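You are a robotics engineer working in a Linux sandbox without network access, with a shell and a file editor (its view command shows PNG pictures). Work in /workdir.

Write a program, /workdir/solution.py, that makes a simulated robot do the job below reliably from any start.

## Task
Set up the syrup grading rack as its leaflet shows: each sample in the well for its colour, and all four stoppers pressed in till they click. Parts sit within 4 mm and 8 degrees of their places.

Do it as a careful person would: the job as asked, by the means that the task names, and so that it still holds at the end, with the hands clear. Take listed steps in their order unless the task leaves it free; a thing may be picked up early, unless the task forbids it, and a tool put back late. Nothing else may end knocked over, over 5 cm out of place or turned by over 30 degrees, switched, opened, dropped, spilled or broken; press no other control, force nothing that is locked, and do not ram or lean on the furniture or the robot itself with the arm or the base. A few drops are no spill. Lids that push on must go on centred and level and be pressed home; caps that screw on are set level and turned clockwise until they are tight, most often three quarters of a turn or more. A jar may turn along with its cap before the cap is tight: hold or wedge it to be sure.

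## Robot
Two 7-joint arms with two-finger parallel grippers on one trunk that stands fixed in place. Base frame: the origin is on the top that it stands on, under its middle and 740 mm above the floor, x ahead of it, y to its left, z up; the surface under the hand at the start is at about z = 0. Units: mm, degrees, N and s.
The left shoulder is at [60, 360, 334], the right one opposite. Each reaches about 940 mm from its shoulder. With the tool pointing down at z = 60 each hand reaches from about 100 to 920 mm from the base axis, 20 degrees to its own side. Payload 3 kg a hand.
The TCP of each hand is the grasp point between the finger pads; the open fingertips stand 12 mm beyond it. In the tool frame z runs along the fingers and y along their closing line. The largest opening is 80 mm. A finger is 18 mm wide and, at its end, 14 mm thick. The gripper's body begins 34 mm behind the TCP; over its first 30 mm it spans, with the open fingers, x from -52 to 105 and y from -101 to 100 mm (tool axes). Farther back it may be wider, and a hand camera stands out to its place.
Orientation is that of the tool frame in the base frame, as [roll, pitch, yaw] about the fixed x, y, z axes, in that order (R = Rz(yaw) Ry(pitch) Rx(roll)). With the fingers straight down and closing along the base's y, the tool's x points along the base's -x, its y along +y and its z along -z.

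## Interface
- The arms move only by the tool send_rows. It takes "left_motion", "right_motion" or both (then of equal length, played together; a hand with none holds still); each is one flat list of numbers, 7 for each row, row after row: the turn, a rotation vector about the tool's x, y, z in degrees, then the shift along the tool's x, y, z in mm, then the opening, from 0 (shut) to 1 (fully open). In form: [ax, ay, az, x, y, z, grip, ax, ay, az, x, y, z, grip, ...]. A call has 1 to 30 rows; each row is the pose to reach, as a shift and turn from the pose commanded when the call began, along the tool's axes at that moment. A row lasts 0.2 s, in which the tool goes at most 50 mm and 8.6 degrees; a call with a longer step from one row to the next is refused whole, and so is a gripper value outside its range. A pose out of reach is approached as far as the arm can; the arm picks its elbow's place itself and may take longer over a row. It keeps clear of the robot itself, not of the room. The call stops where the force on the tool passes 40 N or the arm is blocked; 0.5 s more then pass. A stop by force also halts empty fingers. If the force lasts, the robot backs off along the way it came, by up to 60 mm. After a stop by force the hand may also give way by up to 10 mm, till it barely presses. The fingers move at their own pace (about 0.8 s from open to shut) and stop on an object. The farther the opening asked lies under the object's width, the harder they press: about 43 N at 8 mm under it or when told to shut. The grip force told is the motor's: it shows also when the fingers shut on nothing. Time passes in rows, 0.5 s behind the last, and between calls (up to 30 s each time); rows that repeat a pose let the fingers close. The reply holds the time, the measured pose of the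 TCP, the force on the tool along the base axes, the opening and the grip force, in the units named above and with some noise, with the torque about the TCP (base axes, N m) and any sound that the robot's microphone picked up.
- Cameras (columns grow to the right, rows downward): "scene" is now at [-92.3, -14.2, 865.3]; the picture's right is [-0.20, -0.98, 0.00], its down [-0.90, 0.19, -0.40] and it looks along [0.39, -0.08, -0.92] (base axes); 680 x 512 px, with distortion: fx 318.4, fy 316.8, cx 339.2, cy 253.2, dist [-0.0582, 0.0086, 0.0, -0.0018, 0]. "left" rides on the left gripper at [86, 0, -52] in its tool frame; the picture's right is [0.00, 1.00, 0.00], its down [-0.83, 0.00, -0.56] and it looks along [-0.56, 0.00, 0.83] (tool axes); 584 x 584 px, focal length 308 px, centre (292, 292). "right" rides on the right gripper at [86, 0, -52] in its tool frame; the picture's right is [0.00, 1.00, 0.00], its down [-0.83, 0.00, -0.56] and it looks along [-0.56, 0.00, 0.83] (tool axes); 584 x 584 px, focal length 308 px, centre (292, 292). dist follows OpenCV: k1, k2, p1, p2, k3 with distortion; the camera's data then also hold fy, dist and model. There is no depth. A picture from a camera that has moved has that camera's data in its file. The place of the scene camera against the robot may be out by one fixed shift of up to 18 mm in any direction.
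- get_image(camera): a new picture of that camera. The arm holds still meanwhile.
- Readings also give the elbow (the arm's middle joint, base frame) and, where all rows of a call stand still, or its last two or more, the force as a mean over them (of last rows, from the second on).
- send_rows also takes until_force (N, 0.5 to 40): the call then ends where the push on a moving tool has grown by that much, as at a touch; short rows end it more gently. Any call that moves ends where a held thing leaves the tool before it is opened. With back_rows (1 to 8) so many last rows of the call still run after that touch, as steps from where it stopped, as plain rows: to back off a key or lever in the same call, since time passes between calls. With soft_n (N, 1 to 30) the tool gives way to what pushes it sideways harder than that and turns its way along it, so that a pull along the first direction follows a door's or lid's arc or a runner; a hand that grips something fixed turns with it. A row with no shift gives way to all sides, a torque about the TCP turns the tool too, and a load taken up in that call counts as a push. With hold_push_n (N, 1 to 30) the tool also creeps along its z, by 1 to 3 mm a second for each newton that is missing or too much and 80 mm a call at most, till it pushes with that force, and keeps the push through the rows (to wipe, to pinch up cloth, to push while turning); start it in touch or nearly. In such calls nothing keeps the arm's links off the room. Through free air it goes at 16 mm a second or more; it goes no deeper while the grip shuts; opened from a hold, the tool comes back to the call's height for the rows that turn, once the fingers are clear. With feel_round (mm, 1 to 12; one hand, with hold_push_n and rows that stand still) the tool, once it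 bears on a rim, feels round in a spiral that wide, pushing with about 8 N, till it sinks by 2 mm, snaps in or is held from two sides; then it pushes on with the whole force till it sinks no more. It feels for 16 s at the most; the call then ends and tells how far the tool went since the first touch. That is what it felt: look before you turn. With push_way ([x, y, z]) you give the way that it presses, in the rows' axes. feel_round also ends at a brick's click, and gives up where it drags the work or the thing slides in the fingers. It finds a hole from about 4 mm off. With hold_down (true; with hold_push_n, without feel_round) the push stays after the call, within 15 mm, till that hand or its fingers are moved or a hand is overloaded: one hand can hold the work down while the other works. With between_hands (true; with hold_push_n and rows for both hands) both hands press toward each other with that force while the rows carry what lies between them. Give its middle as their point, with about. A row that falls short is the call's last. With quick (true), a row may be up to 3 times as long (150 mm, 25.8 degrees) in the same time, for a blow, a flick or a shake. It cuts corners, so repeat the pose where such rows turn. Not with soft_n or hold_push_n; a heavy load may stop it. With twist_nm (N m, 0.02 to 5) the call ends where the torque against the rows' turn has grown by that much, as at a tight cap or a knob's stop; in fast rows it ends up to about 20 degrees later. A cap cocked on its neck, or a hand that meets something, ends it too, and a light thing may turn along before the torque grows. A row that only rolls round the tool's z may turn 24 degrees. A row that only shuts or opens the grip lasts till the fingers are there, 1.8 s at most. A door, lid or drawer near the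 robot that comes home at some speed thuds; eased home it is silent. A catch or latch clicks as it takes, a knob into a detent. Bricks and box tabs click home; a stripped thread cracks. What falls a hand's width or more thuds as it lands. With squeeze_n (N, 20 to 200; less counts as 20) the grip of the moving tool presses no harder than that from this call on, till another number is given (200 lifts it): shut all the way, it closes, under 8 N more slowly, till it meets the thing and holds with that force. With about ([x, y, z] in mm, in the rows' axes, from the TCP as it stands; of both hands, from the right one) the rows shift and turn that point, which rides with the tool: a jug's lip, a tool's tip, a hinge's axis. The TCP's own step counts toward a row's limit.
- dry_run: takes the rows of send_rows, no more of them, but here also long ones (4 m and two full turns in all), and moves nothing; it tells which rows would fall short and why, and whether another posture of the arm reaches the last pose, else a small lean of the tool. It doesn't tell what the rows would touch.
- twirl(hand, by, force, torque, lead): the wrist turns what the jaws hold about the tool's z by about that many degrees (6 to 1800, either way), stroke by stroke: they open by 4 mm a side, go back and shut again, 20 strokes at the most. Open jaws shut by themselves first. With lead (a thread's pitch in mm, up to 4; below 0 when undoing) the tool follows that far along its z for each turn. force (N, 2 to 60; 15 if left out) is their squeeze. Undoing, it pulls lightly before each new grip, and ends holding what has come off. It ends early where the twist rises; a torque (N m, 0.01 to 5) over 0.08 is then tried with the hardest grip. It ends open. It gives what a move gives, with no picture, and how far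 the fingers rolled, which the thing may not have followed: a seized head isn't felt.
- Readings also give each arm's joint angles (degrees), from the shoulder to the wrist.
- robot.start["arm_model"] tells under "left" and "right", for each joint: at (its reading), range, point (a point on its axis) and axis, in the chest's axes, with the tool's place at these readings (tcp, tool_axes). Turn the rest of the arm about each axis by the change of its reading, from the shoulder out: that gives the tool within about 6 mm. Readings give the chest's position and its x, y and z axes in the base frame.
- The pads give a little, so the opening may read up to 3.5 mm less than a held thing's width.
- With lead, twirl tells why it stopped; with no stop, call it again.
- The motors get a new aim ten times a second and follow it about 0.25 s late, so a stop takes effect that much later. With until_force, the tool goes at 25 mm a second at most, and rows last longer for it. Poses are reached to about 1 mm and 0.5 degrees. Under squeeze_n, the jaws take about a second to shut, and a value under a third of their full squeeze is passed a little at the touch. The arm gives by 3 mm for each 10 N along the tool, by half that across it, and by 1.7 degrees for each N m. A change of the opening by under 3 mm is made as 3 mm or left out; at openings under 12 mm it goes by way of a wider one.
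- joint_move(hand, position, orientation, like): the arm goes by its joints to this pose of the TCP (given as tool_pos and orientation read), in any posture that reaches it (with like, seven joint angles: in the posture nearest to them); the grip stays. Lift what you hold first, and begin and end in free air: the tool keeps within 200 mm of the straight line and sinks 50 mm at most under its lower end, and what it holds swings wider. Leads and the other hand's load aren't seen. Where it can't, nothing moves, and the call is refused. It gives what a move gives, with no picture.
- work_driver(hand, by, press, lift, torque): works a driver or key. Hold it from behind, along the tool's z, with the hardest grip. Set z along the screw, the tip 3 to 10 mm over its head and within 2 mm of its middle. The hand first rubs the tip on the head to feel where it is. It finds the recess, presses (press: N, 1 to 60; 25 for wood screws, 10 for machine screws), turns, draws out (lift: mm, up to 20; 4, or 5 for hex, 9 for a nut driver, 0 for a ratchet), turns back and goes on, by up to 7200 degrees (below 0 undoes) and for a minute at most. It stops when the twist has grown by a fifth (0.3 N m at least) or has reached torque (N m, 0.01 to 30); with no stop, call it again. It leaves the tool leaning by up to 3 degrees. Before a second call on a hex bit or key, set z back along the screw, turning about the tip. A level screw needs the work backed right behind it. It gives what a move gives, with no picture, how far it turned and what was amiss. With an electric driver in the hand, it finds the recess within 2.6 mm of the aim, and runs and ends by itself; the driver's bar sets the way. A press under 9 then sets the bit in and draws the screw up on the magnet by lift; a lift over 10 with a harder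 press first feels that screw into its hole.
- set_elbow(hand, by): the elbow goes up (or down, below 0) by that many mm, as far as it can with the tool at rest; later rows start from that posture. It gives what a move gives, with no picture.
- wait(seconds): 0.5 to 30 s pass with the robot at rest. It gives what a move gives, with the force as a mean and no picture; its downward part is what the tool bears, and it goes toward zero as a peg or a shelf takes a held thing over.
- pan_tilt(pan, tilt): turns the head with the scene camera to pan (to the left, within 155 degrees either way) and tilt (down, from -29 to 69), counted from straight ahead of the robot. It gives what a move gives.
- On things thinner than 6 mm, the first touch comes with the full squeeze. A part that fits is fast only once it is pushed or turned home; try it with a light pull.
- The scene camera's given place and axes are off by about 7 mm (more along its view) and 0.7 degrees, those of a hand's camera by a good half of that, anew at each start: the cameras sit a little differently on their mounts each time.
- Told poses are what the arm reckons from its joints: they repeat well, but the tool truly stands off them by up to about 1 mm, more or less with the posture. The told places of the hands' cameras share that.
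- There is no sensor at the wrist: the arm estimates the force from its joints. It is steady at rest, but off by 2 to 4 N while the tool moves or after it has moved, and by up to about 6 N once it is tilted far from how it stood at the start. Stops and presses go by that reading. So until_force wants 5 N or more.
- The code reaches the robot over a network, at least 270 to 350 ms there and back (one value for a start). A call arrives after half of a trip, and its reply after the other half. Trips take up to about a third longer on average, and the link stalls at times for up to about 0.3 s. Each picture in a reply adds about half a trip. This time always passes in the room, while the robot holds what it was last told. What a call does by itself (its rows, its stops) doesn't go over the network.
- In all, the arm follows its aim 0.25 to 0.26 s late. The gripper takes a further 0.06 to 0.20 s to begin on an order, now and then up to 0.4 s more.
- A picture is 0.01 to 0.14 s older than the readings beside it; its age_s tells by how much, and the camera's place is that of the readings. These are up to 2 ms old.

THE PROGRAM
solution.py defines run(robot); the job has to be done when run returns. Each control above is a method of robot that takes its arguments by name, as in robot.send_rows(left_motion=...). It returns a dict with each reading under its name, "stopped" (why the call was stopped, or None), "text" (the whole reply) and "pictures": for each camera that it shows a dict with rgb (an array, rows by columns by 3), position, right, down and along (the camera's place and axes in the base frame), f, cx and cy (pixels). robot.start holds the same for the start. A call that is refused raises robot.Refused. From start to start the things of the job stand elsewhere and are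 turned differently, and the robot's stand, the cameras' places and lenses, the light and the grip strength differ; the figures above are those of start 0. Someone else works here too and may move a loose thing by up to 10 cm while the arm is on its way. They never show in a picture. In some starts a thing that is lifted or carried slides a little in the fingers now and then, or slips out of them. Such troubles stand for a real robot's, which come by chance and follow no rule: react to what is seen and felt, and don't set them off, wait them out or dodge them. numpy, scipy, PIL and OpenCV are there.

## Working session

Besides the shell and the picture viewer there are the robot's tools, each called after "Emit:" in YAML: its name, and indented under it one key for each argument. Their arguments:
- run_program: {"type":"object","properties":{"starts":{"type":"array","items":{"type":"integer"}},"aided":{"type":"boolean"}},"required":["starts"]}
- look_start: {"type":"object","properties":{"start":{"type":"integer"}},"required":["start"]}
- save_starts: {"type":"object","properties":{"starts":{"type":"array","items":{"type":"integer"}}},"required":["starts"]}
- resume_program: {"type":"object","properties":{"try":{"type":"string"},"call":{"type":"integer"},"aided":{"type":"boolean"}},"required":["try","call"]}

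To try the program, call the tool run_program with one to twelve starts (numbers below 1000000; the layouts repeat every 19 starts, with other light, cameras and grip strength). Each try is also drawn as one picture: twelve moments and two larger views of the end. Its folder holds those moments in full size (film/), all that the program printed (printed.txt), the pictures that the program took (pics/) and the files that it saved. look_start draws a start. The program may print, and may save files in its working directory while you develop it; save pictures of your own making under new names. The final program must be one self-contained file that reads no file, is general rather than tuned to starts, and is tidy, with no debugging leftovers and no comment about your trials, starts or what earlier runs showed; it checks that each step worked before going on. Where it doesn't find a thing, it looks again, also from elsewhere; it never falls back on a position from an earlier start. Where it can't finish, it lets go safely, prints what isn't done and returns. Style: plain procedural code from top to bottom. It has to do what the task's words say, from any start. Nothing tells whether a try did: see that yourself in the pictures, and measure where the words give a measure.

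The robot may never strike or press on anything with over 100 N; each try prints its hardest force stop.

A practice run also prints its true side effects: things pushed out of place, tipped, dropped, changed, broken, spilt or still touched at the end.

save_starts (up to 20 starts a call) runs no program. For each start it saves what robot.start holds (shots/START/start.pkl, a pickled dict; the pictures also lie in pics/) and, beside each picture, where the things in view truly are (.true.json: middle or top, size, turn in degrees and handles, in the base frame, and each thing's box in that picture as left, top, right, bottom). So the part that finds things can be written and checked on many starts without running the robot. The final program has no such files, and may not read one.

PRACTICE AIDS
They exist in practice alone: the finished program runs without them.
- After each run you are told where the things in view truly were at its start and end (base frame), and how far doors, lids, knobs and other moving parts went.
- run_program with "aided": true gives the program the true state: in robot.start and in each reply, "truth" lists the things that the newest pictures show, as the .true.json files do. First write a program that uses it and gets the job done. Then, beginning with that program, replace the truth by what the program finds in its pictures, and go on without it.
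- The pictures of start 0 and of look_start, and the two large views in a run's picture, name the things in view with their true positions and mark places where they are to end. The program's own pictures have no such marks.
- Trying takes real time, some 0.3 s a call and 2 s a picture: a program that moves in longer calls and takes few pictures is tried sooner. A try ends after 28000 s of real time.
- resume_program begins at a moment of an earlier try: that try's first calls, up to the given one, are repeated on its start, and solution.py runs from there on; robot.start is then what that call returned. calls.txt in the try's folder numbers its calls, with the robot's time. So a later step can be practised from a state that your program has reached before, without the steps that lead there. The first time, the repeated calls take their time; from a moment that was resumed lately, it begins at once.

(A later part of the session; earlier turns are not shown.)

```bash
cd /workdir; cat src/55_find.py src/60_plan.py
```

```text
# ---------------------------------------------------------------- finding the loose things

AREA = np.array([(30.0, -640.0), (560.0, 640.0)])


def paleness(view):
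    """0 on wood, up to 1 on what is white or grey."""
    blue = np.log((view.rgb[..., 2] + 8) / (view.rgb[..., 0] + 8))
    return np.clip((blue - np.percentile(blue[::8, ::8], 25) - 0.15) / 0.5, 0, 1).astype(np.float32)


def darkness(view):
    """0 on wood and its shadows, up to 1 on what is dark brown or black."""
    red = np.log(view.rgb[..., 0] + 10)
    return np.clip((cv2.morphologyEx(red, cv2.MORPH_CLOSE, np.ones((61, 61), np.uint8)) - red - 0.15) / 0.4, 0, 1)


def greenness(view):
    return (view.rgb[..., 1] > 1.05 * np.maximum(view.rgb[..., 0], view.rgb[..., 2])).astype(np.float32)


def laid_out(view, image, things, grid, above=0.0):
    """An image laid out on a grid of points; NaN where it shows the hand, or one of the things above a height."""
    free, pixels = free_pixels(view).copy(), project(view, grid)
    for thing in things:
        blot_thing(free, view, thing, above)
    values = sample(image, pixels)
    values[sample(free, pixels) == 0] = np.nan
    return values


def agreed(values):
    """The mean over the pictures (the first axis) that show a place, held down where they are few."""
    return np.nansum(values, 0) / (np.isfinite(values).sum(0) + 1.0)


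def mean_over(image, pattern):
    """The mean of an image under a pattern round each place; NaN where much of that is hidden."""
    pattern = (pattern / np.abs(pattern).sum()).astype(np.float32)
    share = cv2.filter2D(np.isfinite(image).astype(np.float32), -1, np.abs(pattern), borderType=cv2.BORDER_CONSTANT)
    total = cv2.filter2D(np.nan_to_num(image), -1, pattern, borderType=cv2.BORDER_CONSTANT)
    return np.where(share > 0.6, total / np.maximum(share, 0.6), np.nan)


def roundness(colours, ring, offsets):
    """How well the edges round each place follow a ring."""
    down, across = np.gradient(np.sqrt(colours + 30), axis=(0, 1))
    strength = (across ** 2 + down ** 2).sum(-1) + 0.15 ** 2
    angle = 2 * np.radians(bearing(offsets))
    return (mean_over((across ** 2 - down ** 2).sum(-1) / strength, ring * np.cos(angle))
            + mean_over(2 * (across * down).sum(-1) / strength, ring * np.sin(angle))) * 2 / np.pi


def peaks_of(scores, grid, count, apart):
    """The places of the highest scores, some mm apart: (score, place)."""
    scores, peaks = np.nan_to_num(scores, nan=-1.0), []
    for _ in range(count):
        index = np.unravel_index(scores.argmax(), scores.shape)
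        peaks.append((scores[index], grid[index]))
        scores[length(grid - grid[index]) < apart] = -np.inf
    return peaks


def round_spots(views, things, area, cue, heights, radius, count):
    """Places at one of these heights with a ring of edges of this radius and much of a cue just inside it."""
    pitch = 1.5
    grid, offsets = plan_grid(*area, pitch), plan_grid((-18, -18), (18, 18), pitch)
    ring, band = abs(length(offsets) - radius) < 2, abs(length(offsets) - radius + 2) < 1.5
    rings, cues = [], []
    for view in views:
        image = np.dstack([view.rgb, cue(view)])
        flats = [laid_out(view, image, things, grid + height * UP, height * (cue is darkness)) for height in heights]
        rings.append([roundness(flat[..., :3], ring, offsets) for flat in flats])
        cues.append([mean_over(flat[..., 3], band) for flat in flats])
    scores = agreed(np.array(rings)) * (agreed(np.array(cues)) + 0.1)
    grid[..., 2] = np.array(heights)[scores.argmax(0)]
    return peaks_of(scores.max(0), grid, count, 19)


def pale_planes(views, things, grid, heights):
    """How pale the pictures agree each place is, at each of these heights."""
    cues = [(view, paleness(view), things) for view in views]
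    return [agreed(np.array([laid_out(*cue, grid + height * UP) for cue in cues])).astype(np.float32) for height in heights]


def strip_spots(views, things, area, height, yaws, half, near, far, beside):
    """Poses of a long pale strip at a height, from near to far in its own y, with wood at its ends and beside it."""
    grid = plan_grid(*area, 2.0)
    plane, scores = pale_planes(views, things, grid, [height])[0], []
    for yaw in yaws:
        x, y, _ = np.moveaxis(plan_grid((-half - 30,) * 2, (half + 30,) * 2, 2.0) @ turn("z", yaw), -1, 0)
        inside, ends = [(abs(x) > a) & (abs(x) < b) & (y >= near) & (y <= far) for a, b in ((-1, half), (half + 4, half + 24))]
        sides = (abs(x) < half) & (np.abs(y[..., None] - beside).min(-1) < 4)
        pattern = inside / inside.sum() - 0.3 * ends / ends.sum() - 0.7 * sides / sides.sum()
        scores.append(cv2.filter2D(plane, -1, pattern.astype(np.float32), borderType=cv2.BORDER_CONSTANT))
    grid[..., 2] = np.array(yaws)[np.argmax(scores, 0)]
    return [(spot * [1, 1, 0], turn("z", spot[2])) for _, spot in peaks_of(np.max(scores, 0), grid, 4, 12)]


def rod_spots(views, things, area):
    """Places with a thin pale upright rod."""
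    grid, radius = plan_grid(*area, 2.0), length(plan_grid((-14, -14), (14, 14), 2.0))
    plane = np.mean(pale_planes(views, things, grid, np.arange(45.0, 130.0, 20.0)), 0)
    return [spot for _, spot in peaks_of(mean_over(plane, radius < 3.5) - mean_over(plane, abs(radius - 12) < 2), grid, 4, 15)]


def guesses(kind, views, things, area):
    """Poses that things of a kind may have in an area."""
    if kind == "leaflet":
        return [new_thing(kind, *pose) for pose in strip_spots(views, things, area, 0.0, np.arange(-120.0, -59.0, 2.0), 210, 2, 16, [-9])]
    if kind == "plate":
        return [new_thing(kind, spot + 3 * UP, axes)
                for spot, axes in strip_spots(views, things, area, 92.0, np.arange(0.0, 180.0, 3.0), 100, -2.5, 2.5, [-12, 12])]
    if kind == "hydrometer":
        return [new_thing(kind, spot + 3 * UP) for spot in rod_spots(views, things, area)]
    if kind == "sample":
        spots = round_spots(views, things, area, paleness, [SAMPLE_TOP, SAMPLE_TOP + TRAY_FLOOR], 9.0, 8)
        return [new_thing(kind, spot - SAMPLE_TOP * UP, turn("z", yaw)) for _, spot in spots for yaw in (0, 30, 60)]
    return [new_thing(kind, spot) for _, spot in round_spots(views, things, area, darkness, [15.0, 22.0], 12.0, 8)]


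# How far a thing may be off a guess: shifts and turns along its own axes.
SPREADS = {"leaflet": [15, 15, 0.01, 0.01, 0.01, 3], "plate": [6, 6, 4, 3, 0.01, 4], "hydrometer": [5, 5, 4, 2, 2, 0.01],
           "sample": [3, 3, 3, 0.01, 0.01, 20], "stopper": [3, 3, 4, 0.01, 0.01, 0.01]}


def resting(kind, middle, tilt, toward):
    """A thing tipped toward a bearing that rests on the table or a tray with its middle over a place."""
    thing = new_thing(kind, np.zeros(3), turn("z", toward) @ turn("y", tilt))
    thing.origin = (middle - middle_of(thing)) * [1, 1, 0] + (TRAY_FLOOR / 2 - np.vstack(parts_of(thing))[:, 2].min()) * UP
    return thing


def fit_stopper(near, sights, nudged=0):
    """A stopper near another, upright or lying in whichever way suits the pictures best.

    So many of the best fits are nudged and fitted again.
    """
    def tried(axes, origin, turns):
        found = fit(new_thing("stopper", origin, axes), sights, [4, 4, 4, turns, turns, 0.01], (3, 2, 1.2))
        return found.score - 0.03 * (turns > 1), found

    fits = [tried(near.axes, near.origin, 12)]
    for tilt, toward in [(0, 0), (180, 0), *product((60, 90, 135), range(0, 360, 24 if nudged else 40))]:
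        guess = resting("stopper", near.origin, tilt, toward)
        fits.append(tried(guess.axes, np.r_[near.origin[:2], guess.origin[2]], 12 if tilt % 180 else 0.01))
    for _, found in sorted(fits, key=lambda entry: -entry[0])[:nudged]:
        fits += [tried(found.axes @ spin(13 * way(angle)), found.origin, 12) for angle in range(0, 360, 60)]
    return max(fits, key=lambda entry: entry[0])[1]


def find(kind, views, things, area=AREA):
    """Things of a kind that the pictures show apart from the known ones, the surest first."""
    fits, found = [], []
    for guess in guesses(kind, views, things, area):
        sights = sights_of(guess, views, things)
        fits.append(fit_stopper(guess, sights) if kind == "stopper" else
                    fit(guess, sights, SPREADS[kind], (4, 2.5, 1.5) if kind in ("sample", "hydrometer") else (10, 5, 3)))
    for thing in sorted(fits, key=lambda thing: -thing.score):
        if all(length(thing.origin - other.origin) > 19 for other in found):
            found.append(thing)
    return found


def hue_of(bottle, sights):
    """The hue of a sample's shoulder as logarithms of red over green and green over blue, without glints."""
    normals = way(np.arange(0.0, 360.0, 10.0)) @ bottle.axes.T
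    points, hues = bottle.origin + 13 * normals + 53 * bottle.axes[:, 2], [np.zeros((0, 2))]
    for view, free in sights:
        pixels = project(view, points)
        shown = (sample(free, pixels) > 0) & (normals @ unit(view.eye - points.mean(0)) > -0.15)
        colours = sample(view.rgb, pixels)[shown]
        hues.append(-np.diff(np.log(colours[colours.min(1) < 190] + 10), axis=1))
    return np.median(np.vstack(hues), 0)

# ---------------------------------------------------------------- planning a transfer

LEANS = (0.0, 12.0, -12.0, 22.0, -20.0, 33.0, -28.0, 44.0, 51.0)


def tips_below(lean):
    """How far the fingers' lowest corners are under the TCP."""
    return 12 * np.cos(np.radians(lean)) + 9.5 * abs(np.sin(np.radians(lean)))


def tilt_of(thing):
    return np.degrees(np.arccos(np.clip(thing.axes[2, 2], -1, 1)))


def grasps_for(thing, search):
    """Ways to take a thing: (tool pose, width between the fingers, how far they sweep it sideways, cost).

    The search is "coarse", "fine" for tight corners, or "sweep" for a thing that the hand can't centre on.
    """
    up, yaw = thing.axes[:, 2], bearing(thing.axes[:, 0])
    any_way = np.arange(0.0, 360.0, {"coarse": 15.0, "fine": 5.0, "sweep": 7.5}[search])
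    if 15 < tilt_of(thing) < 168 and search != "sweep":
        any_way = bearing(up) + np.array([0.0, 180.0])
    # Each hold: headings, the height of the fingertips over the thing's origin, width and cost.
    holds = {"sample": [(yaw + np.arange(4) * 90.0, 35.0, 30.0, 0.0), (yaw + np.arange(4) * 90.0, 43.0, 30.0, 6.0),
                        (any_way, 62.0, 19.2, 22.0)],
             "stopper": [(any_way, -5.5, 23.0, 0.0), (any_way, -2.5, 23.0, 6.0)][:1 if search == "sweep" else 2],
             "hydrometer": [(any_way, 98.0, 7.4, 0.0)],
             "plate": [(yaw + np.arange(2) * 180.0, 64.0, 4.0, 0.0), (yaw + np.arange(2) * 180.0, 76.0, 4.0, 8.0)]}
    leans = {"coarse": LEANS, "fine": np.arange(-36.0, 60.0, 3.0), "sweep": np.arange(-30.0, 55.0, 5.0)}[search]
    grasps = []
    for headings, tips, width, cost in holds[thing.kind]:
        height = max(3.0, thing.origin[2] + tips - 3 * (1 - up[2] ** 2))
        for heading, lean, aside in product(headings, leans, (-23, -12, 0, 12, 23) if search == "sweep" else (0,)):
            spot = thing.origin + (7 if search == "coarse" else 9) * np.sin(np.radians(lean)) * way(heading)
            spot = spot + aside * way(heading + 90)
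            grasps.append((np.r_[spot[:2], height + tips_below(lean), heading, lean], width, abs(aside), cost + abs(aside)))
    return grasps


def hold_of(thing, pose):
    """Where a thing lies in the tool's frame when it is taken at a pose."""
    axes = tool_axes(pose[3], pose[4])
    return Record(thing=thing, origin=axes.T @ (thing.origin - pose[:3]) * [1, 0, 1], axes=axes.T @ thing.axes)


def upright_lean(hold):
    return np.degrees(np.arctan2(hold.axes[0, 2], -hold.axes[2, 2]))


def pose_to_set(hold, origin, heading, lean):
    """The tool pose that puts the origin of what is held at a place."""
    return np.r_[origin - tool_axes(heading, lean) @ hold.origin, heading, lean]


def at_home(job, kind, well):
    return next((thing for thing in job.things if thing.home and (thing.kind, thing.well) == (kind, well)), None)


def seat_of(job, kind, well):
    """Where a thing's origin is once it sits in the rack."""
    bottle = at_home(job, "sample", well)
    if kind == "stopper" and bottle:
        return bottle.origin + (SAMPLE_TOP + CAP_HALF) * bottle.axes[:, 2]
    spot = {"hydrometer": HOLE, "plate": SLOT}.get(kind) or WELLS[well]
    return job.rack.axes @ np.r_[spot, RACK_FLOOR] + job.rack.origin


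def settings_in_rack(job, hold):
    """Tool poses that set what is held into its seat, each with a cost."""
    thing, lean = hold.thing, upright_lean(hold)
    if abs(lean) > 60:
        return []
    step = {"sample": 90, "plate": 180}.get(thing.kind, 30)
    yaw = bearing(job.rack.axes[:, 0]) - (bearing(tool_axes(0, lean) @ hold.axes[:, 0]) if step > 30 else 0)
    return [(pose_to_set(hold, seat_of(job, thing.kind, thing.well), yaw + angle, lean), 0.0) for angle in range(0, 360, step)]


def settings_on_table(job, hold):
    """Tool poses that lay what is held on a bare place, as nearly upright as the hand allows, each with a cost."""
    upright, settings = upright_lean(hold), []
    lean = np.clip(upright, -24.0, 50.0)
    lowest = ((CLOUDS[hold.thing.kind] @ hold.axes.T) @ tool_axes(0, lean)[2]).min()
    for spot, heading in product(job.bare, range(0, 360, 60)):
        pose = pose_to_set(hold, spot + (TRAY_FLOOR + 1 - lowest) * UP, heading, lean)
        settings.append((pose, 0.9 * max(60.0, abs(upright - lean)) - 30))
    return settings


def pose_cost(pose, opening, points):
    """What speaks against a pose at a thing: little room round the hand, and lean."""
    gap = gap_at(hand_boxes(opening), pose, points)
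    return np.inf if gap < 1.5 else 60 / gap + 0.2 * abs(pose[4]) + 0.004 * pose[4] ** 2


def posture_cost(arm, joints):
    """What speaks against a posture: joints near their ends, a stretched arm, and an elbow near the mast."""
    if joints is None:
        return np.inf
    hinges = forward(arm, joints)[2]
    off_mast = length(np.linspace(hinges[3], hinges[4], 9)[:, :2]).min()
    return 40 / spare_range(arm, joints) + max(0.0, 75 - joints[3]) * 0.2 + max(0.0, 148 - off_mast) * 1.5


def near_points(points, place, radius=260.0):
    return points[length(points[:, :2] - place[:2]) < radius]


def failure_cost(job, arm, pose):
    """Grasps like ones that didn't work come last."""
    cost = 0.0
    for other_arm, other in job.failures:
        if other_arm is arm:
            apart = length(np.r_[(other[:3] - pose[:3]) / 14, wrap(other[3] - pose[3]) / 20, (other[4] - pose[4]) / 8])
            cost += 100 / (1 + 6 * apart ** 2) + 6 * (length(other[:3] - pose[:3]) < 40)
    return cost


def picks_for(job, arm, thing, grasps):
    """The best ways for an arm to take a thing, in order."""
    points, rough, picks = near_points(obstacles(job, arm, thing), thing.origin), [], []
    for pose, width, aside, extra in grasps:
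        axes = tool_axes(*pose[3:])
        if box_gap(GUARD, pose[:3], axes, job.body, -np.inf) > 1 and box_gap(hand_boxes(0)[6:], pose[:3], axes, cloud_of(thing)) > 3:
            openings = [(min(80.0, width + 2 * aside + play), 60 / play) for play in (18.0, 9.0)]
            cost, opening = min((pose_cost(pose, opening, points) + cramped, opening) for opening, cramped in openings)
            rough.append(Record(arm=arm, grasp=headings_for(arm, pose), width=width, opening=opening, aside=aside,
                                hold=hold_of(thing, pose), cost=cost + extra + failure_cost(job, arm, pose)))
    for pick in sorted(rough, key=lambda pick: pick.cost):
        if np.isfinite(pick.cost) and len(picks) < 60:
            pick.joints = natural_joints(arm, pick.grasp)
            pick.cost += posture_cost(arm, pick.joints)
            picks += [pick] * (pick.joints is not None)
    return sorted(picks, key=lambda pick: pick.cost)


def ranked_settings(arm, pick, settings, points, known):
    """The poses to set a thing down that have room and lie in reach, with their costs, the best first."""
    ranked = []
    for pose, extra in settings:
        key = (arm.hand, pick.width, *pose.round())
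        if key not in known:
            known[key] = pose_cost(pose, pick.width + 9, near_points(points, pose))
            if np.isfinite(known[key]):
                known[key] += posture_cost(arm, natural_joints(arm, pose))
        pose = headings_for(arm, pose)
        ranked.append((extra + known[key] + 0.02 * abs(pose[3] - pick.grasp[3]), pose))
    return sorted((entry for entry in ranked if np.isfinite(entry[0])), key=lambda entry: entry[0])


def way_out(job, plan, points):
    """Poses from a grasp to where the hand is free to rise: straight up, or on a slant out of a tight corner.

    Returns them with the postures at their end and high over it, or None.
    """
    arm, grasp, thing = plan.arm, plan.grasp, plan.hold.thing
    points, boxes = near_points(points, grasp, 360.0), np.concatenate([hand_boxes(plan.opening), load_box(plan.hold)])
    room = min(gap_at(boxes[:-1], grasp, points), 9.0) - 1.0
    lifted = shifted(grasp, (18 if thing.kind == "stopper" else 45) * UP)
    slants = [reach * way(grasp[3] + angle) for reach in (45, 95) for angle in (0, 180, 45, -45, 135, -135, 90, -90)]
    for hover in [shifted(grasp, 55 * UP)] + [shifted(lifted, slant + 28 * UP) for slant in slants]:
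        slanted = leg(lifted, hover, 14.0)
        poses = leg(grasp, lifted, 8.0) + slanted
        if all(gap_at(boxes[:-1], pose, points) > room for pose in poses + leg(hover, at_height(hover, HIGH))) \
                and all(gap_at(boxes, pose, points) > 2 for pose in slanted):
            joints = posture_after(arm, plan.joints, poses, points)
            above = None if joints is None else posture_above(job, arm, hover, joints)
            if above is not None:
                return [grasp] + poses, joints, above
    return None


def best_transfer(job, thing, settings_for, search, like=None):
    """The best plan for taking a thing and setting it down that the arm's model can follow, or None.

    Like an earlier plan, it keeps to that one's arm and about to its grasp.
    """
    plans, known, points = [], {}, {arm.hand: obstacles(job, arm, thing) for arm in job.arms}
    grasps = [grasp for grasp in grasps_for(thing, search) if like is None
              or abs(wrap(grasp[0][3] - like.grasp[3])) < 16 and abs(grasp[0][4] - like.grasp[4]) < 7]
    for arm in job.arms if like is None else [like.arm]:
        picks = picks_for(job, arm, thing, [grasp for grasp in grasps if settings_for(job, hold_of(thing, grasp[0]))])
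        for pick in picks[:40]:
            for cost, pose in ranked_settings(arm, pick, settings_for(job, pick.hold), points[arm.hand], known)[:3]:
                plans.append(Record(**{**vars(pick), "cost": pick.cost + cost}, setting=pose, settings_for=settings_for,
                                    search=search))
    ways = {}
    for plan in sorted(plans, key=lambda plan: plan.cost):
        if id(plan.hold) not in ways:
            ways[id(plan.hold)] = way_out(job, plan, points[plan.arm.hand])
        if ways[id(plan.hold)] is not None:
            plan.out, joints, plan.above = ways[id(plan.hold)]
            boxes = np.concatenate([hand_boxes(30.0), load_box(plan.hold)])
            plan.carry, _ = find_route(plan.arm, joints, plan.out[-1], plan.setting, points[plan.arm.hand], boxes)
            if plan.carry is not None:
                return plan
    return None


def plan_for(job, thing):
    """A plan straight into the rack if there is a good one, else one that lays a stopper where it is easier to take."""
    options = [(settings_in_rack, "coarse", 0.0), (settings_in_rack, "fine", 0.0)]
    if thing.kind == "stopper":
        options += [(settings_on_table, "coarse", 40.0), (settings_on_table, "sweep", 50.0)]
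    best, least = None, np.inf
    for settings_for, search, extra in options:
        plan = best_transfer(job, thing, settings_for, search) if least > 70 + extra else None
        if plan is not None and plan.cost + extra < least:
            best, least = plan, plan.cost + extra
    if best is None:
        raise Setback(f"neither hand gets at the {thing.kind} at {thing.origin.round()}")
    return best
```

```bash
cd /workdir; cat src/70_stock.py src/80_job.py
```

```text
# ---------------------------------------------------------------- taking stock

STATIONS = np.array([(343, 380, 322, 0, 20), (430, 250, 322, 0, 20), (330, 250, 322, 0, 32), (343, 120, 322, 0, 20)], float)
COUNTS = {"plate": 1, "sample": 4, "hydrometer": 1, "stopper": 4}
HUES = np.array([(0.14, 0.41), (0.33, 0.17), (0.11, 0.01), (0.0, 0.0)])  # yellow, orange, red-brown, black


def pictures_from(job, arm, poses):
    views = []
    for pose in poses:
        try:
            reach(job, arm, pose)
            views.append(look(job, arm))
        except Setback as setback:
            print("a view is left out:", setback)
    return views


def survey(job, shift=(0, 0, 0, 0, 0)):
    """Pictures of the whole table from both hands."""
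    return [view for arm in sorted(job.arms, key=lambda arm: arm.parked)
            for view in pictures_from(job, arm, (STATIONS + shift) * [1, arm.side, 1, arm.side, 1])]


def rack_at(pose):
    return new_thing("rack", pose[:3], turn("z", pose[3]))


def with_rack(job, rack, thing):
    """The origin and the axes that a thing in the rack has with the rack at another pose."""
    change = rack.axes @ job.rack.axes.T
    return change @ (thing.origin - job.rack.origin) + rack.origin, change @ thing.axes


def fit_rack(job, guess, views):
    others = [new_thing(thing.kind, *with_rack(job, guess, thing)) if thing.in_rack else thing
              for thing in job.things if thing is not job.rack]
    return fit(guess, sights_of(guess, views, others), [4, 4, 0.01, 0.01, 0.01, 2], (5, 3, 2, 1.2))


def move_rack(job, rack):
    for thing in [thing for thing in job.things if thing.in_rack] + [job.rack]:
        thing.origin, thing.axes = with_rack(job, rack, thing)


def spot_rack_in(views):
    """Each picture's best match of the rack anywhere on the table, the surest first."""
    spotted = [spot_rack(view, np.r_[330.0, view.eye[1]], np.array([190, 300]), np.arange(0.0, 360.0, 4.0)) for view in views]
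    return sorted(spotted, key=lambda entry: -entry[0])


def get_bearings(job):
    """Finds the rack and calibrates both hand cameras on it. Returns the pictures of the table."""
    views = survey(job)
    score, pose = spot_rack_in(views)[0]
    if score < 0.7:
        raise Setback("the rack isn't in sight")
    job.rack = rack_at(pose)
    job.things = [job.rack] + find("leaflet", views, [job.rack])[:1]
    for arm in sorted(job.arms, key=lambda arm: arm.parked):
        out = pose[:3] - arm.shoulder
        spot = arm.shoulder + unit(out) * max(length(out), 380.0) + 190 * UP
        close = pictures_from(job, arm, [np.r_[spot, bearing(out) + angle, 0] for angle in (-80, 0, 80)])
        pose = calibrate(arm, close + [view for view in views if view.arm is arm], pose)
    move_rack(job, rack_at(pose))
    return views


def fit_in_rack(job, thing, views):
    """A thing at its seat: all the way down, unless the pictures clearly show it caught higher up."""
    seat = new_thing(thing.kind, seat_of(job, thing.kind, thing.well), job.rack.axes)
    sights = sights_of(seat, views, [other for other in job.things if other is not thing and other is not job.rack])
    # Each state: shift along the rack, height, tilt along the rack, and lean across it.
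    states = [(0, 0, 0, 0), (0, 12, 0, 0), (0, 24, 0, 0)]
    spreads = {"sample": ([1, 1, 0.01, 0.01, 0.01, 2], [1, 1, 5, 0.01, 0.01, 2]),
               "plate": ([1, 0.5, 0.01, 1.5, 0.3, 0.3], [5, 0.5, 1, 2, 0.7, 0.3])
               }.get(thing.kind, ([1, 1, 0.01, 2, 2, 0.01], [2, 2, 5, 5, 5, 0.01]))
    if thing.kind == "stopper":
        states = [(0, 0, 0, 0), (0, 9, 0, 0), (0, 0.5, 180, 0)] + [(0, 5, *(30 * way(angle)[:2])) for angle in (0, 90, 180, 270)]
    if thing.kind == "plate":
        states = [(shift, 12 * abs(np.sign(shift)), -7 * np.sign(shift), lean)
                  for shift in (0, 6, -6, 15, -15, 26, -26) for lean in (-3, 0, 3)]
    fits = []
    for shift, height, tilt, lean in states:
        guess = new_thing(seat.kind, seat.origin + seat.axes @ [shift, 0, height], seat.axes @ turn("xy", (lean, tilt)))
        found = fit(guess, sights, spreads[bool(height)], (4, 2.5, 1.2), floor=RACK_TOP + 1)
        fits.append((found.score - 0.08 * bool(height), found))
    return max(fits, key=lambda entry: entry[0])[1]


def check_seat(job, thing, views):
    """Notes if a thing that was put into the rack is home. Tells if it is there at all."""
    found = fit_in_rack(job, thing, views)
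    off = found.origin - seat_of(job, thing.kind, thing.well)
    thing.home = found.score > 0.3 and abs(off[2]) < 3.5 and length(off) < 5 and tilt_of(found) < 7 and thing.pressed
    thing.origin, thing.axes = found.origin - off[2] * thing.home * UP, found.axes
    return found.score > 0.3


def assign_wells(job, bottles, views):
    """Gives each loose sample the well for its colour."""
    hues = np.array([hue_of(bottle, sights_of(bottle, views, job.things)) for bottle in bottles]).reshape(-1, 2)
    taken = [thing.well for thing in job.things if thing.kind == "sample" and thing.in_rack]
    wells = min(permutations(set(range(4)) - set(taken), len(bottles)),
                key=lambda wells: ((hues - job.hues[list(wells)]) ** 2).sum())
    for bottle, well, hue in zip(bottles, wells, hues):
        bottle.well = well
        if len(bottles) == 4:
            job.hues[well] = hue


def clutter_in(views):
    """Points on what is green in all pictures, and so no part of the job."""
    grid, cues, points = plan_grid(AREA[0], AREA[1] + [0, 100], 10.0), [greenness(view) for view in views], []
    for height in range(15, 125, 20):
        values = np.array([laid_out(view, cue, [], grid + height * UP) for view, cue in zip(views, cues)])
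        points.append(grid[(np.nansum(values, 0) > 1.9) & (np.nansum(1 - values, 0) < 0.5)] + height * UP)
    return np.vstack(points)


def bare_places(job, views):
    """A few places in easy reach with nothing but plain wood round them."""
    grid, disc = plan_grid((180, -480), (440, 480), 3.0), length(plan_grid((-39, -39), (39, 39), 3.0)) < 39
    flats = [laid_out(view, np.log(view.rgb[..., 1] + 10), [], grid) for view in views]
    edges = [mean_over(np.minimum(np.hypot(*np.gradient(flat)), 0.1) ** 2, disc) for flat in flats]
    rough = (np.nansum(edges, 0) + 0.001) / (np.isfinite(edges).sum(0) + 0.1)
    points = np.vstack([cloud_of(thing) for thing in job.things] + [job.body, job.clutter])
    spots = [spot for _, spot in peaks_of(-rough, grid, 10, 50)]
    return sorted(spots, key=lambda spot: -min(120.0, length(points[:, :2] - spot[:2]).min()))[:3]


def take_stock(job, views):
    """Works out from pictures of the table where everything is. Tells if all was found."""
    rack = fit_rack(job, job.rack, views)
    if rack.score < 0.45:
        rack = max([rack] + [fit_rack(job, rack_at(pose), views) for _, pose in spot_rack_in(views)], key=lambda rack: rack.score)
    move_rack(job, rack)
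    trays = [thing for thing in job.things if thing.kind == "tray"]
    job.things = [job.rack] + [thing for thing in job.things if thing.in_rack]
    job.things = [thing for thing in job.things if thing is job.rack or check_seat(job, thing, views)]
    job.things += [leaflet for leaflet in find("leaflet", views, job.things)[:1] if leaflet.score > 0.25]
    job.clutter, loose = clutter_in(views), {}
    for kind, count in COUNTS.items():
        missing = count - sum(thing.kind == kind for thing in job.things)
        found = find(kind, views, job.things) if missing else []
        for thing in found:
            thing.score -= 0.1 * sum(length(thing.origin - place) < 8 for place in job.doubted)
        loose[kind] = sorted((thing for thing in found if thing.score > 0.33), key=lambda thing: -thing.score)[:missing]
        job.things += loose[kind]
    assign_wells(job, loose["sample"], views)
    for plate, hydrometer in product(loose["plate"], loose["hydrometer"]):
        offset = (plate.origin - hydrometer.origin) * [1, 1, 0]
        if abs(length(offset) - 65) < 6:
            trays = [new_thing("tray", hydrometer.origin * [1, 1, 0], turn("z", bearing(plate.axes[:, 1] * (plate.axes[:, 1] @ offset)) - 90))]
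    job.things += trays
    job.bare = bare_places(job, views)
    return all(sum(thing.kind == kind for thing in job.things) == count for kind, count in COUNTS.items())


def look_round(job, views=None):
    """Takes stock, with more pictures from elsewhere if something is missing."""
    views = views or survey(job)
    if not take_stock(job, views):
        take_stock(job, survey(job, (25, -60, -40, -25, -4)) + views)

# ---------------------------------------------------------------- moving one part

def close_looks(job, plan):
    """Comes down to a thing and takes pictures of it from a few sides, the last from right over its grasp."""
    arm, hover, views = plan.arm, plan.out[-1], []
    points, boxes = obstacles(job, arm), hand_boxes(plan.opening)
    go_straight(job, arm, hover)
    round_it = [np.r_[0, 0, height, angle, 0] for height in (45, 110) for angle in (40, -40, 22, -22)]
    over_it = [np.r_[reach * way(hover[3]) + height * UP, 0, 0] for reach, height in ((80, 40), (60, 90), (0, 70))]
    for changes in [round_it] + [over_it] * (plan.hold.thing.kind != "plate"):
        for change in changes:
            poses = leg(hover, hover + change)
            if all(gap_at(boxes, pose, points) > 6 for pose in poses) \
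                    and posture_after(arm, joints_now(job, arm), poses, points) is not None and reachable(job, arm, poses):
                follow(job, arm, poses)
                views.append(look(job, arm))
                go_straight(job, arm, hover)
                break
    return views + [look(job, arm)]


def relocate(job, thing, views):
    """Updates a thing's pose from close pictures."""
    sights = sights_of(thing, views, job.things)
    if thing.in_rack:
        found = fit_in_rack(job, thing, views)
    elif thing.kind == "stopper":
        found = fit_stopper(thing, sights, 4)
    else:
        found = fit(thing, sights, SPREADS[thing.kind], (4, 2.5, 1.5, 1.2))
    if found.score < 0.35 or found.support[-1] < 0.2:
        job.doubted.append(thing.origin)
        raise Setback(f"the {thing.kind} isn't at {thing.origin.round()}")
    thing.origin, thing.axes = found.origin, found.axes


def check_neighbours(job, thing, views):
    """Makes sure that the loose things round a thing still stand where they were."""
    for other in job.things:
        if other.kind in COUNTS and other is not thing and not other.in_rack and length(other.origin - thing.origin) < 200:
            sights = [(view, free) for view, free in sights_of(other, views, job.things)
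                      if sample(free, project(view, cloud_of(other))).mean() > 0.7]
            if sights and fit(other, sights, SPREADS[other.kind], (3, 2, 1.2)).support.max() < 0.2:
                raise Setback(f"the {other.kind} isn't at {other.origin.round()} any more")


def prepare(job, thing, wary):
    """Brings a hand over a thing and returns a plan that suits what it sees from there."""
    views = []
    for _ in range(10):
        plan = plan_for(job, thing)
        arm = plan.arm
        make_room(job, arm)
        if swung(job, arm, plan.above) and reachable(job, arm, plan.out[::-1] + plan.out[1:] + plan.carry):
            set_opening(job, arm, plan.opening)
            views = views[-3:] + close_looks(job, plan)
            relocate(job, thing, views)
            if wary:
                check_neighbours(job, thing, views)
            plan = best_transfer(job, thing, plan.settings_for, plan.search.replace("coarse", "fine"), plan)
            if plan is None:
                continue
            arm.opening = plan.opening
            if reachable(job, arm, plan.out[::-1]):
                return plan
        job.failures.append((arm, plan.grasp))
    raise Setback(f"no grasp of the {thing.kind} is in reach")


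def holding(job, arm):
    return arm.load is not None and width_now(job, arm) > arm.load.width / 2


def take(job, plan):
    """Grasps a thing and lifts it."""
    arm, thing = plan.arm, plan.hold.thing
    start = shifted(plan.grasp, 18 * UP)
    follow(job, arm, leg(pose_now(job, arm), plan.out[-1]) + [pose for pose in plan.out[::-1] if pose[2] > start[2]] + [start])
    send(job, arm, leg(start, plan.grasp, 4.0), until_force=10)
    if length(pose_now(job, arm)[:3] - plan.grasp[:3]) < 2.5:
        set_opening(job, arm, 0.0)
    if arm.opening > 0 or abs(width_now(job, arm) + 1 - plan.width) > (12 if plan.search == "sweep" else 3.5):
        job.failures.append((arm, plan.grasp))
        set_opening(job, arm, plan.opening)
        follow(job, arm, [pose for pose in plan.out if pose[2] > pose_now(job, arm)[2]])
        raise Setback(f"the fingers didn't get hold of the {thing.kind}")
    arm.load, plan.hold.width, plan.hold.taken_at = plan.hold, plan.width, plan.grasp
    thing.in_rack = thing.home = False
    follow(job, arm, plan.out[1:])


def look_at_load(job, arm):
    """Takes a picture with the load in the hand, and heeds it if the load has slid. Returns the picture."""
    view, hold, thing = look(job, arm), arm.load, arm.load.thing
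    if not holding(job, arm):
        raise Setback(f"the {thing.kind} slipped out of the fingers")
    thing.origin, thing.axes = view.place + view.tool @ hold.origin, view.tool @ hold.axes
    if thing.kind != "plate":
        sights = sights_of(thing, [view], [])
        frame = np.array([np.cross(view.tool[:, 1], UP), view.tool[:, 1], UP]).T
        kept = fit(thing, sights, [0.7, 0.3, 0.7, 0.01, 0.7, 0.01], (2, 1.2), frame)
        slides = product((0, 4), (0, 20, -20, 45, -45, 90, -90, 180)) if thing.kind == "stopper" else product((0, 5, 10, 15), [0])
        guesses = [new_thing(thing.kind, thing.origin - drop * UP, spin(angle * frame[:, 1]) @ thing.axes) for drop, angle in slides]
        slid = max((fit(guess, sights, [1.5, 0.3, 1.5, 0.01, 5, 0.01], (3, 2, 1.2), frame) for guess in guesses),
                   key=lambda found: found.score)
        if slid.score > kept.score + (0.08 if thing.kind == "stopper" else 0.15):
            thing.origin, thing.axes = slid.origin, slid.axes
            hold.origin, hold.axes = view.tool.T @ (thing.origin - view.place) * [1, 0, 1], view.tool.T @ thing.axes
    return view


def setting_near(job, arm, pose):
    """The tool pose next to this one that seats the load."""
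    settings = [setting for setting, _ in settings_in_rack(job, arm.load)]
    if not settings:
        raise Setback(f"the {arm.load.thing.kind} has turned in the fingers")
    setting = min(settings, key=lambda setting: abs(wrap(setting[3] - pose[3])))
    return np.r_[setting[:3], pose[3] + wrap(setting[3] - pose[3]), setting[4]]


def lower(job, arm, height, force, pace=2.5):
    """Straight down to a height of the TCP, or till the push has grown by a force."""
    pose = pose_now(job, arm)
    send(job, arm, leg(pose, at_height(pose, height), max(pace, (pose[2] - height) / 23)), until_force=force)


def feel_round(job, arm):
    """Pushes straight down and feels round for an opening."""
    send(job, arm, [pose_now(job, arm)] * 3, hold_push_n=10, feel_round=4, push_way=(-UP @ tool_now(job, arm)[1]).tolist())


def insert(job, arm, setting, depth):
    """Lowers the load into its seat, feeling for the opening if it meets the rim. Tells if it went in."""
    def above():
        return pose_now(job, arm)[2] - setting[2]

    lower(job, arm, setting[2] - 8, 7)
    if above() > depth - 4 and holding(job, arm):
        feel_round(job, arm)
        if 2.5 < above() < depth - 4:
            lower(job, arm, setting[2] - 8, 7)
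    return above() < depth - 4


def release(job, arm):
    """Opens the fingers a little and lifts them off."""
    set_opening(job, arm, arm.load.width + 12)
    arm.load = None
    rise(job, arm, pose_now(job, arm)[2] + 60)


def press_stopper(job, arm, stopper):
    """Presses a stopper with the shut fingertips till it clicks."""
    points = obstacles(job, arm, stopper)
    top = stopper.origin + (CAP_HALF + tips_below(0)) * UP
    poses = [np.r_[top, pose_now(job, arm)[3] + angle, 0.0] for angle in (0, 45, -45, 90, -90, 180)]
    pose = min(poses, key=lambda pose: pose_cost(pose, 0.0, points) + posture_cost(arm, natural_joints(arm, pose)))
    set_opening(job, arm, 0.0)
    reach(job, arm, shifted(pose, 30 * UP))
    lower(job, arm, pose[2] - 4, 6)
    lower(job, arm, pose[2] - 16, 27, 1.0)
    rise(job, arm, pose[2] + 60)


def put_in_rack(job, arm, setting):
    """Carries the load to its seat, puts it in and checks it."""
    thing = arm.load.thing
    depth = STOPPER_FOOT - CAP_HALF if thing.kind == "stopper" else RACK_TOP - RACK_FLOOR
    for _ in range(3):
        hover = shifted(setting, (depth + 24) * UP)
        beside = shifted(hover, 40 * job.rack.axes[:, 1])
        if thing.kind == "plate" and gap_at(carried_boxes(arm), beside, obstacles(job, arm)) > 14:
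            hover = beside
        travel(job, arm, hover)
        rack = fit_rack(job, job.rack, [look_at_load(job, arm)])
        if rack.score < 0.3:
            raise Setback("the rack isn't where it was")
        move_rack(job, rack)
        setting, job.clicked = setting_near(job, arm, setting), False
        go_straight(job, arm, shifted(setting, (depth + 16) * UP), 10.0)
        if insert(job, arm, setting, depth):
            break
        rise(job, arm, setting[2] + depth + 24)
    else:
        raise Setback(f"the {thing.kind} doesn't go in")
    if thing.kind == "stopper" and not job.clicked:
        lower(job, arm, pose_now(job, arm)[2] - 12, 22, 1.5)
    release(job, arm)
    thing.origin, thing.axes, thing.in_rack = seat_of(job, thing.kind, thing.well), job.rack.axes, True
    if thing.kind == "stopper" and not job.clicked:
        press_stopper(job, arm, thing)
    thing.pressed = job.clicked or thing.kind != "stopper"
    if thing.kind != "stopper":
        set_opening(job, arm, 60.0)
    if thing.kind == "plate":
        go_straight(job, arm, shifted(pose_now(job, arm), 70 * UP - 60 * job.rack.axes[:, 1]))
    if not check_seat(job, thing, [look(job, arm)]) or not thing.home:
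        raise Setback(f"the {thing.kind} isn't home")


def put_down(job, arm, pose):
    """Sets the load down by touch, about at a pose."""
    travel(job, arm, shifted(pose, 30 * UP))
    lower(job, arm, pose[2] - 10, 5)
    release(job, arm)


def place_for_load(job, arm):
    """Where to put the load away: a stopper on a bare place, anything else where it was taken."""
    if arm.load.thing.kind == "stopper":
        points, here = obstacles(job, arm), pose_now(job, arm)
        pick = Record(width=arm.load.width, grasp=here)
        for _, pose in ranked_settings(arm, pick, settings_on_table(job, arm.load), points, {}):
            if find_route(arm, joints_now(job, arm), here, pose, points, carried_boxes(arm))[0] is not None:
                return pose
    return arm.load.taken_at


def let_go(job):
    """Puts away what a hand still holds, and takes both hands up."""
    for arm in job.arms:
        try:
            if holding(job, arm):
                rise(job, arm, pose_now(job, arm)[2] + 40)
                put_down(job, arm, place_for_load(job, arm))
        except Setback as setback:
            print("setting the load down right here:", setback)
            lower(job, arm, tips_below(pose_now(job, arm)[4]) + 2, 5)
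            release(job, arm)
        arm.load = None
        if not arm.parked:
            rise(job, arm, HIGH)


def do_step(job, kind, well, wary):
    """Puts one part into its seat, or a stopper that is hard to take onto a better place."""
    loose = [thing for thing in job.things if thing.kind == kind and not thing.home
             and (thing.well == well or kind == "stopper" and not thing.in_rack)]
    if not loose:
        raise Setback(f"no {kind} for it is in sight")
    thing = max(loose, key=lambda thing: 1000 * thing.in_rack - tilt_of(thing)
                + min(200.0, length(job.body[:, :2] - thing.origin[:2]).min()))
    thing.well = well
    plan = prepare(job, thing, wary)
    take(job, plan)
    if plan.settings_for is settings_in_rack:
        put_in_rack(job, plan.arm, plan.setting)
    else:
        put_down(job, plan.arm, plan.setting)
        look_round(job)


# ---------------------------------------------------------------- the job

GRADES = ("golden", "amber", "dark", "very dark")
STEPS = ([("sample", well, f"the {grade} sample") for well, grade in enumerate(GRADES)]
         + [("stopper", well, f"the stopper of the {grade} sample") for well, grade in enumerate(GRADES)]
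         + [("hydrometer", 0, "the hydrometer"), ("plate", 0, "the backing plate")])
TRIES = 10


def open_steps(job):
    return [step for step in STEPS if at_home(job, *step[:2]) is None]


def work(job):
    """Takes the leaflet's steps in order, looks round after each setback, and checks all at the end."""
    tries, checked = dict.fromkeys(STEPS, 0), False
    while True:
        steps = [step for step in open_steps(job)
                 if tries[step] < TRIES and (step[0] != "stopper" or at_home(job, "sample", step[1]))]
        if not steps and checked:
            return
        checked = not steps
        try:
            if steps:
                tries[steps[0]] += 1
                do_step(job, *steps[0][:2], wary=tries[steps[0]] == 1)
                continue
        except Setback as setback:
            print(f"{steps[0][2]}: {setback}")
            let_go(job)
        look_round(job)


def run(robot):
    arms = [new_arm(robot.start, hand) for hand in HANDS]
    job = Record(robot=robot, now=robot.start, arms=arms, body=robot_points(arms), things=[], rack=None, hues=HUES.copy(),
                 clutter=np.zeros((0, 3)), bare=[], failures=[], doubted=[], clicked=False)
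    for _ in range(3):
        try:
            look_round(job, get_bearings(job))
            work(job)
            break
        except Setback as setback:
            print("starting over:", setback)
    for arm in arms:
        rise(job, arm, HIGH)
    undone = [name for _, _, name in open_steps(job)]
    print("not done: " + ", ".join(undone) if undone else "the rack is set up")
```

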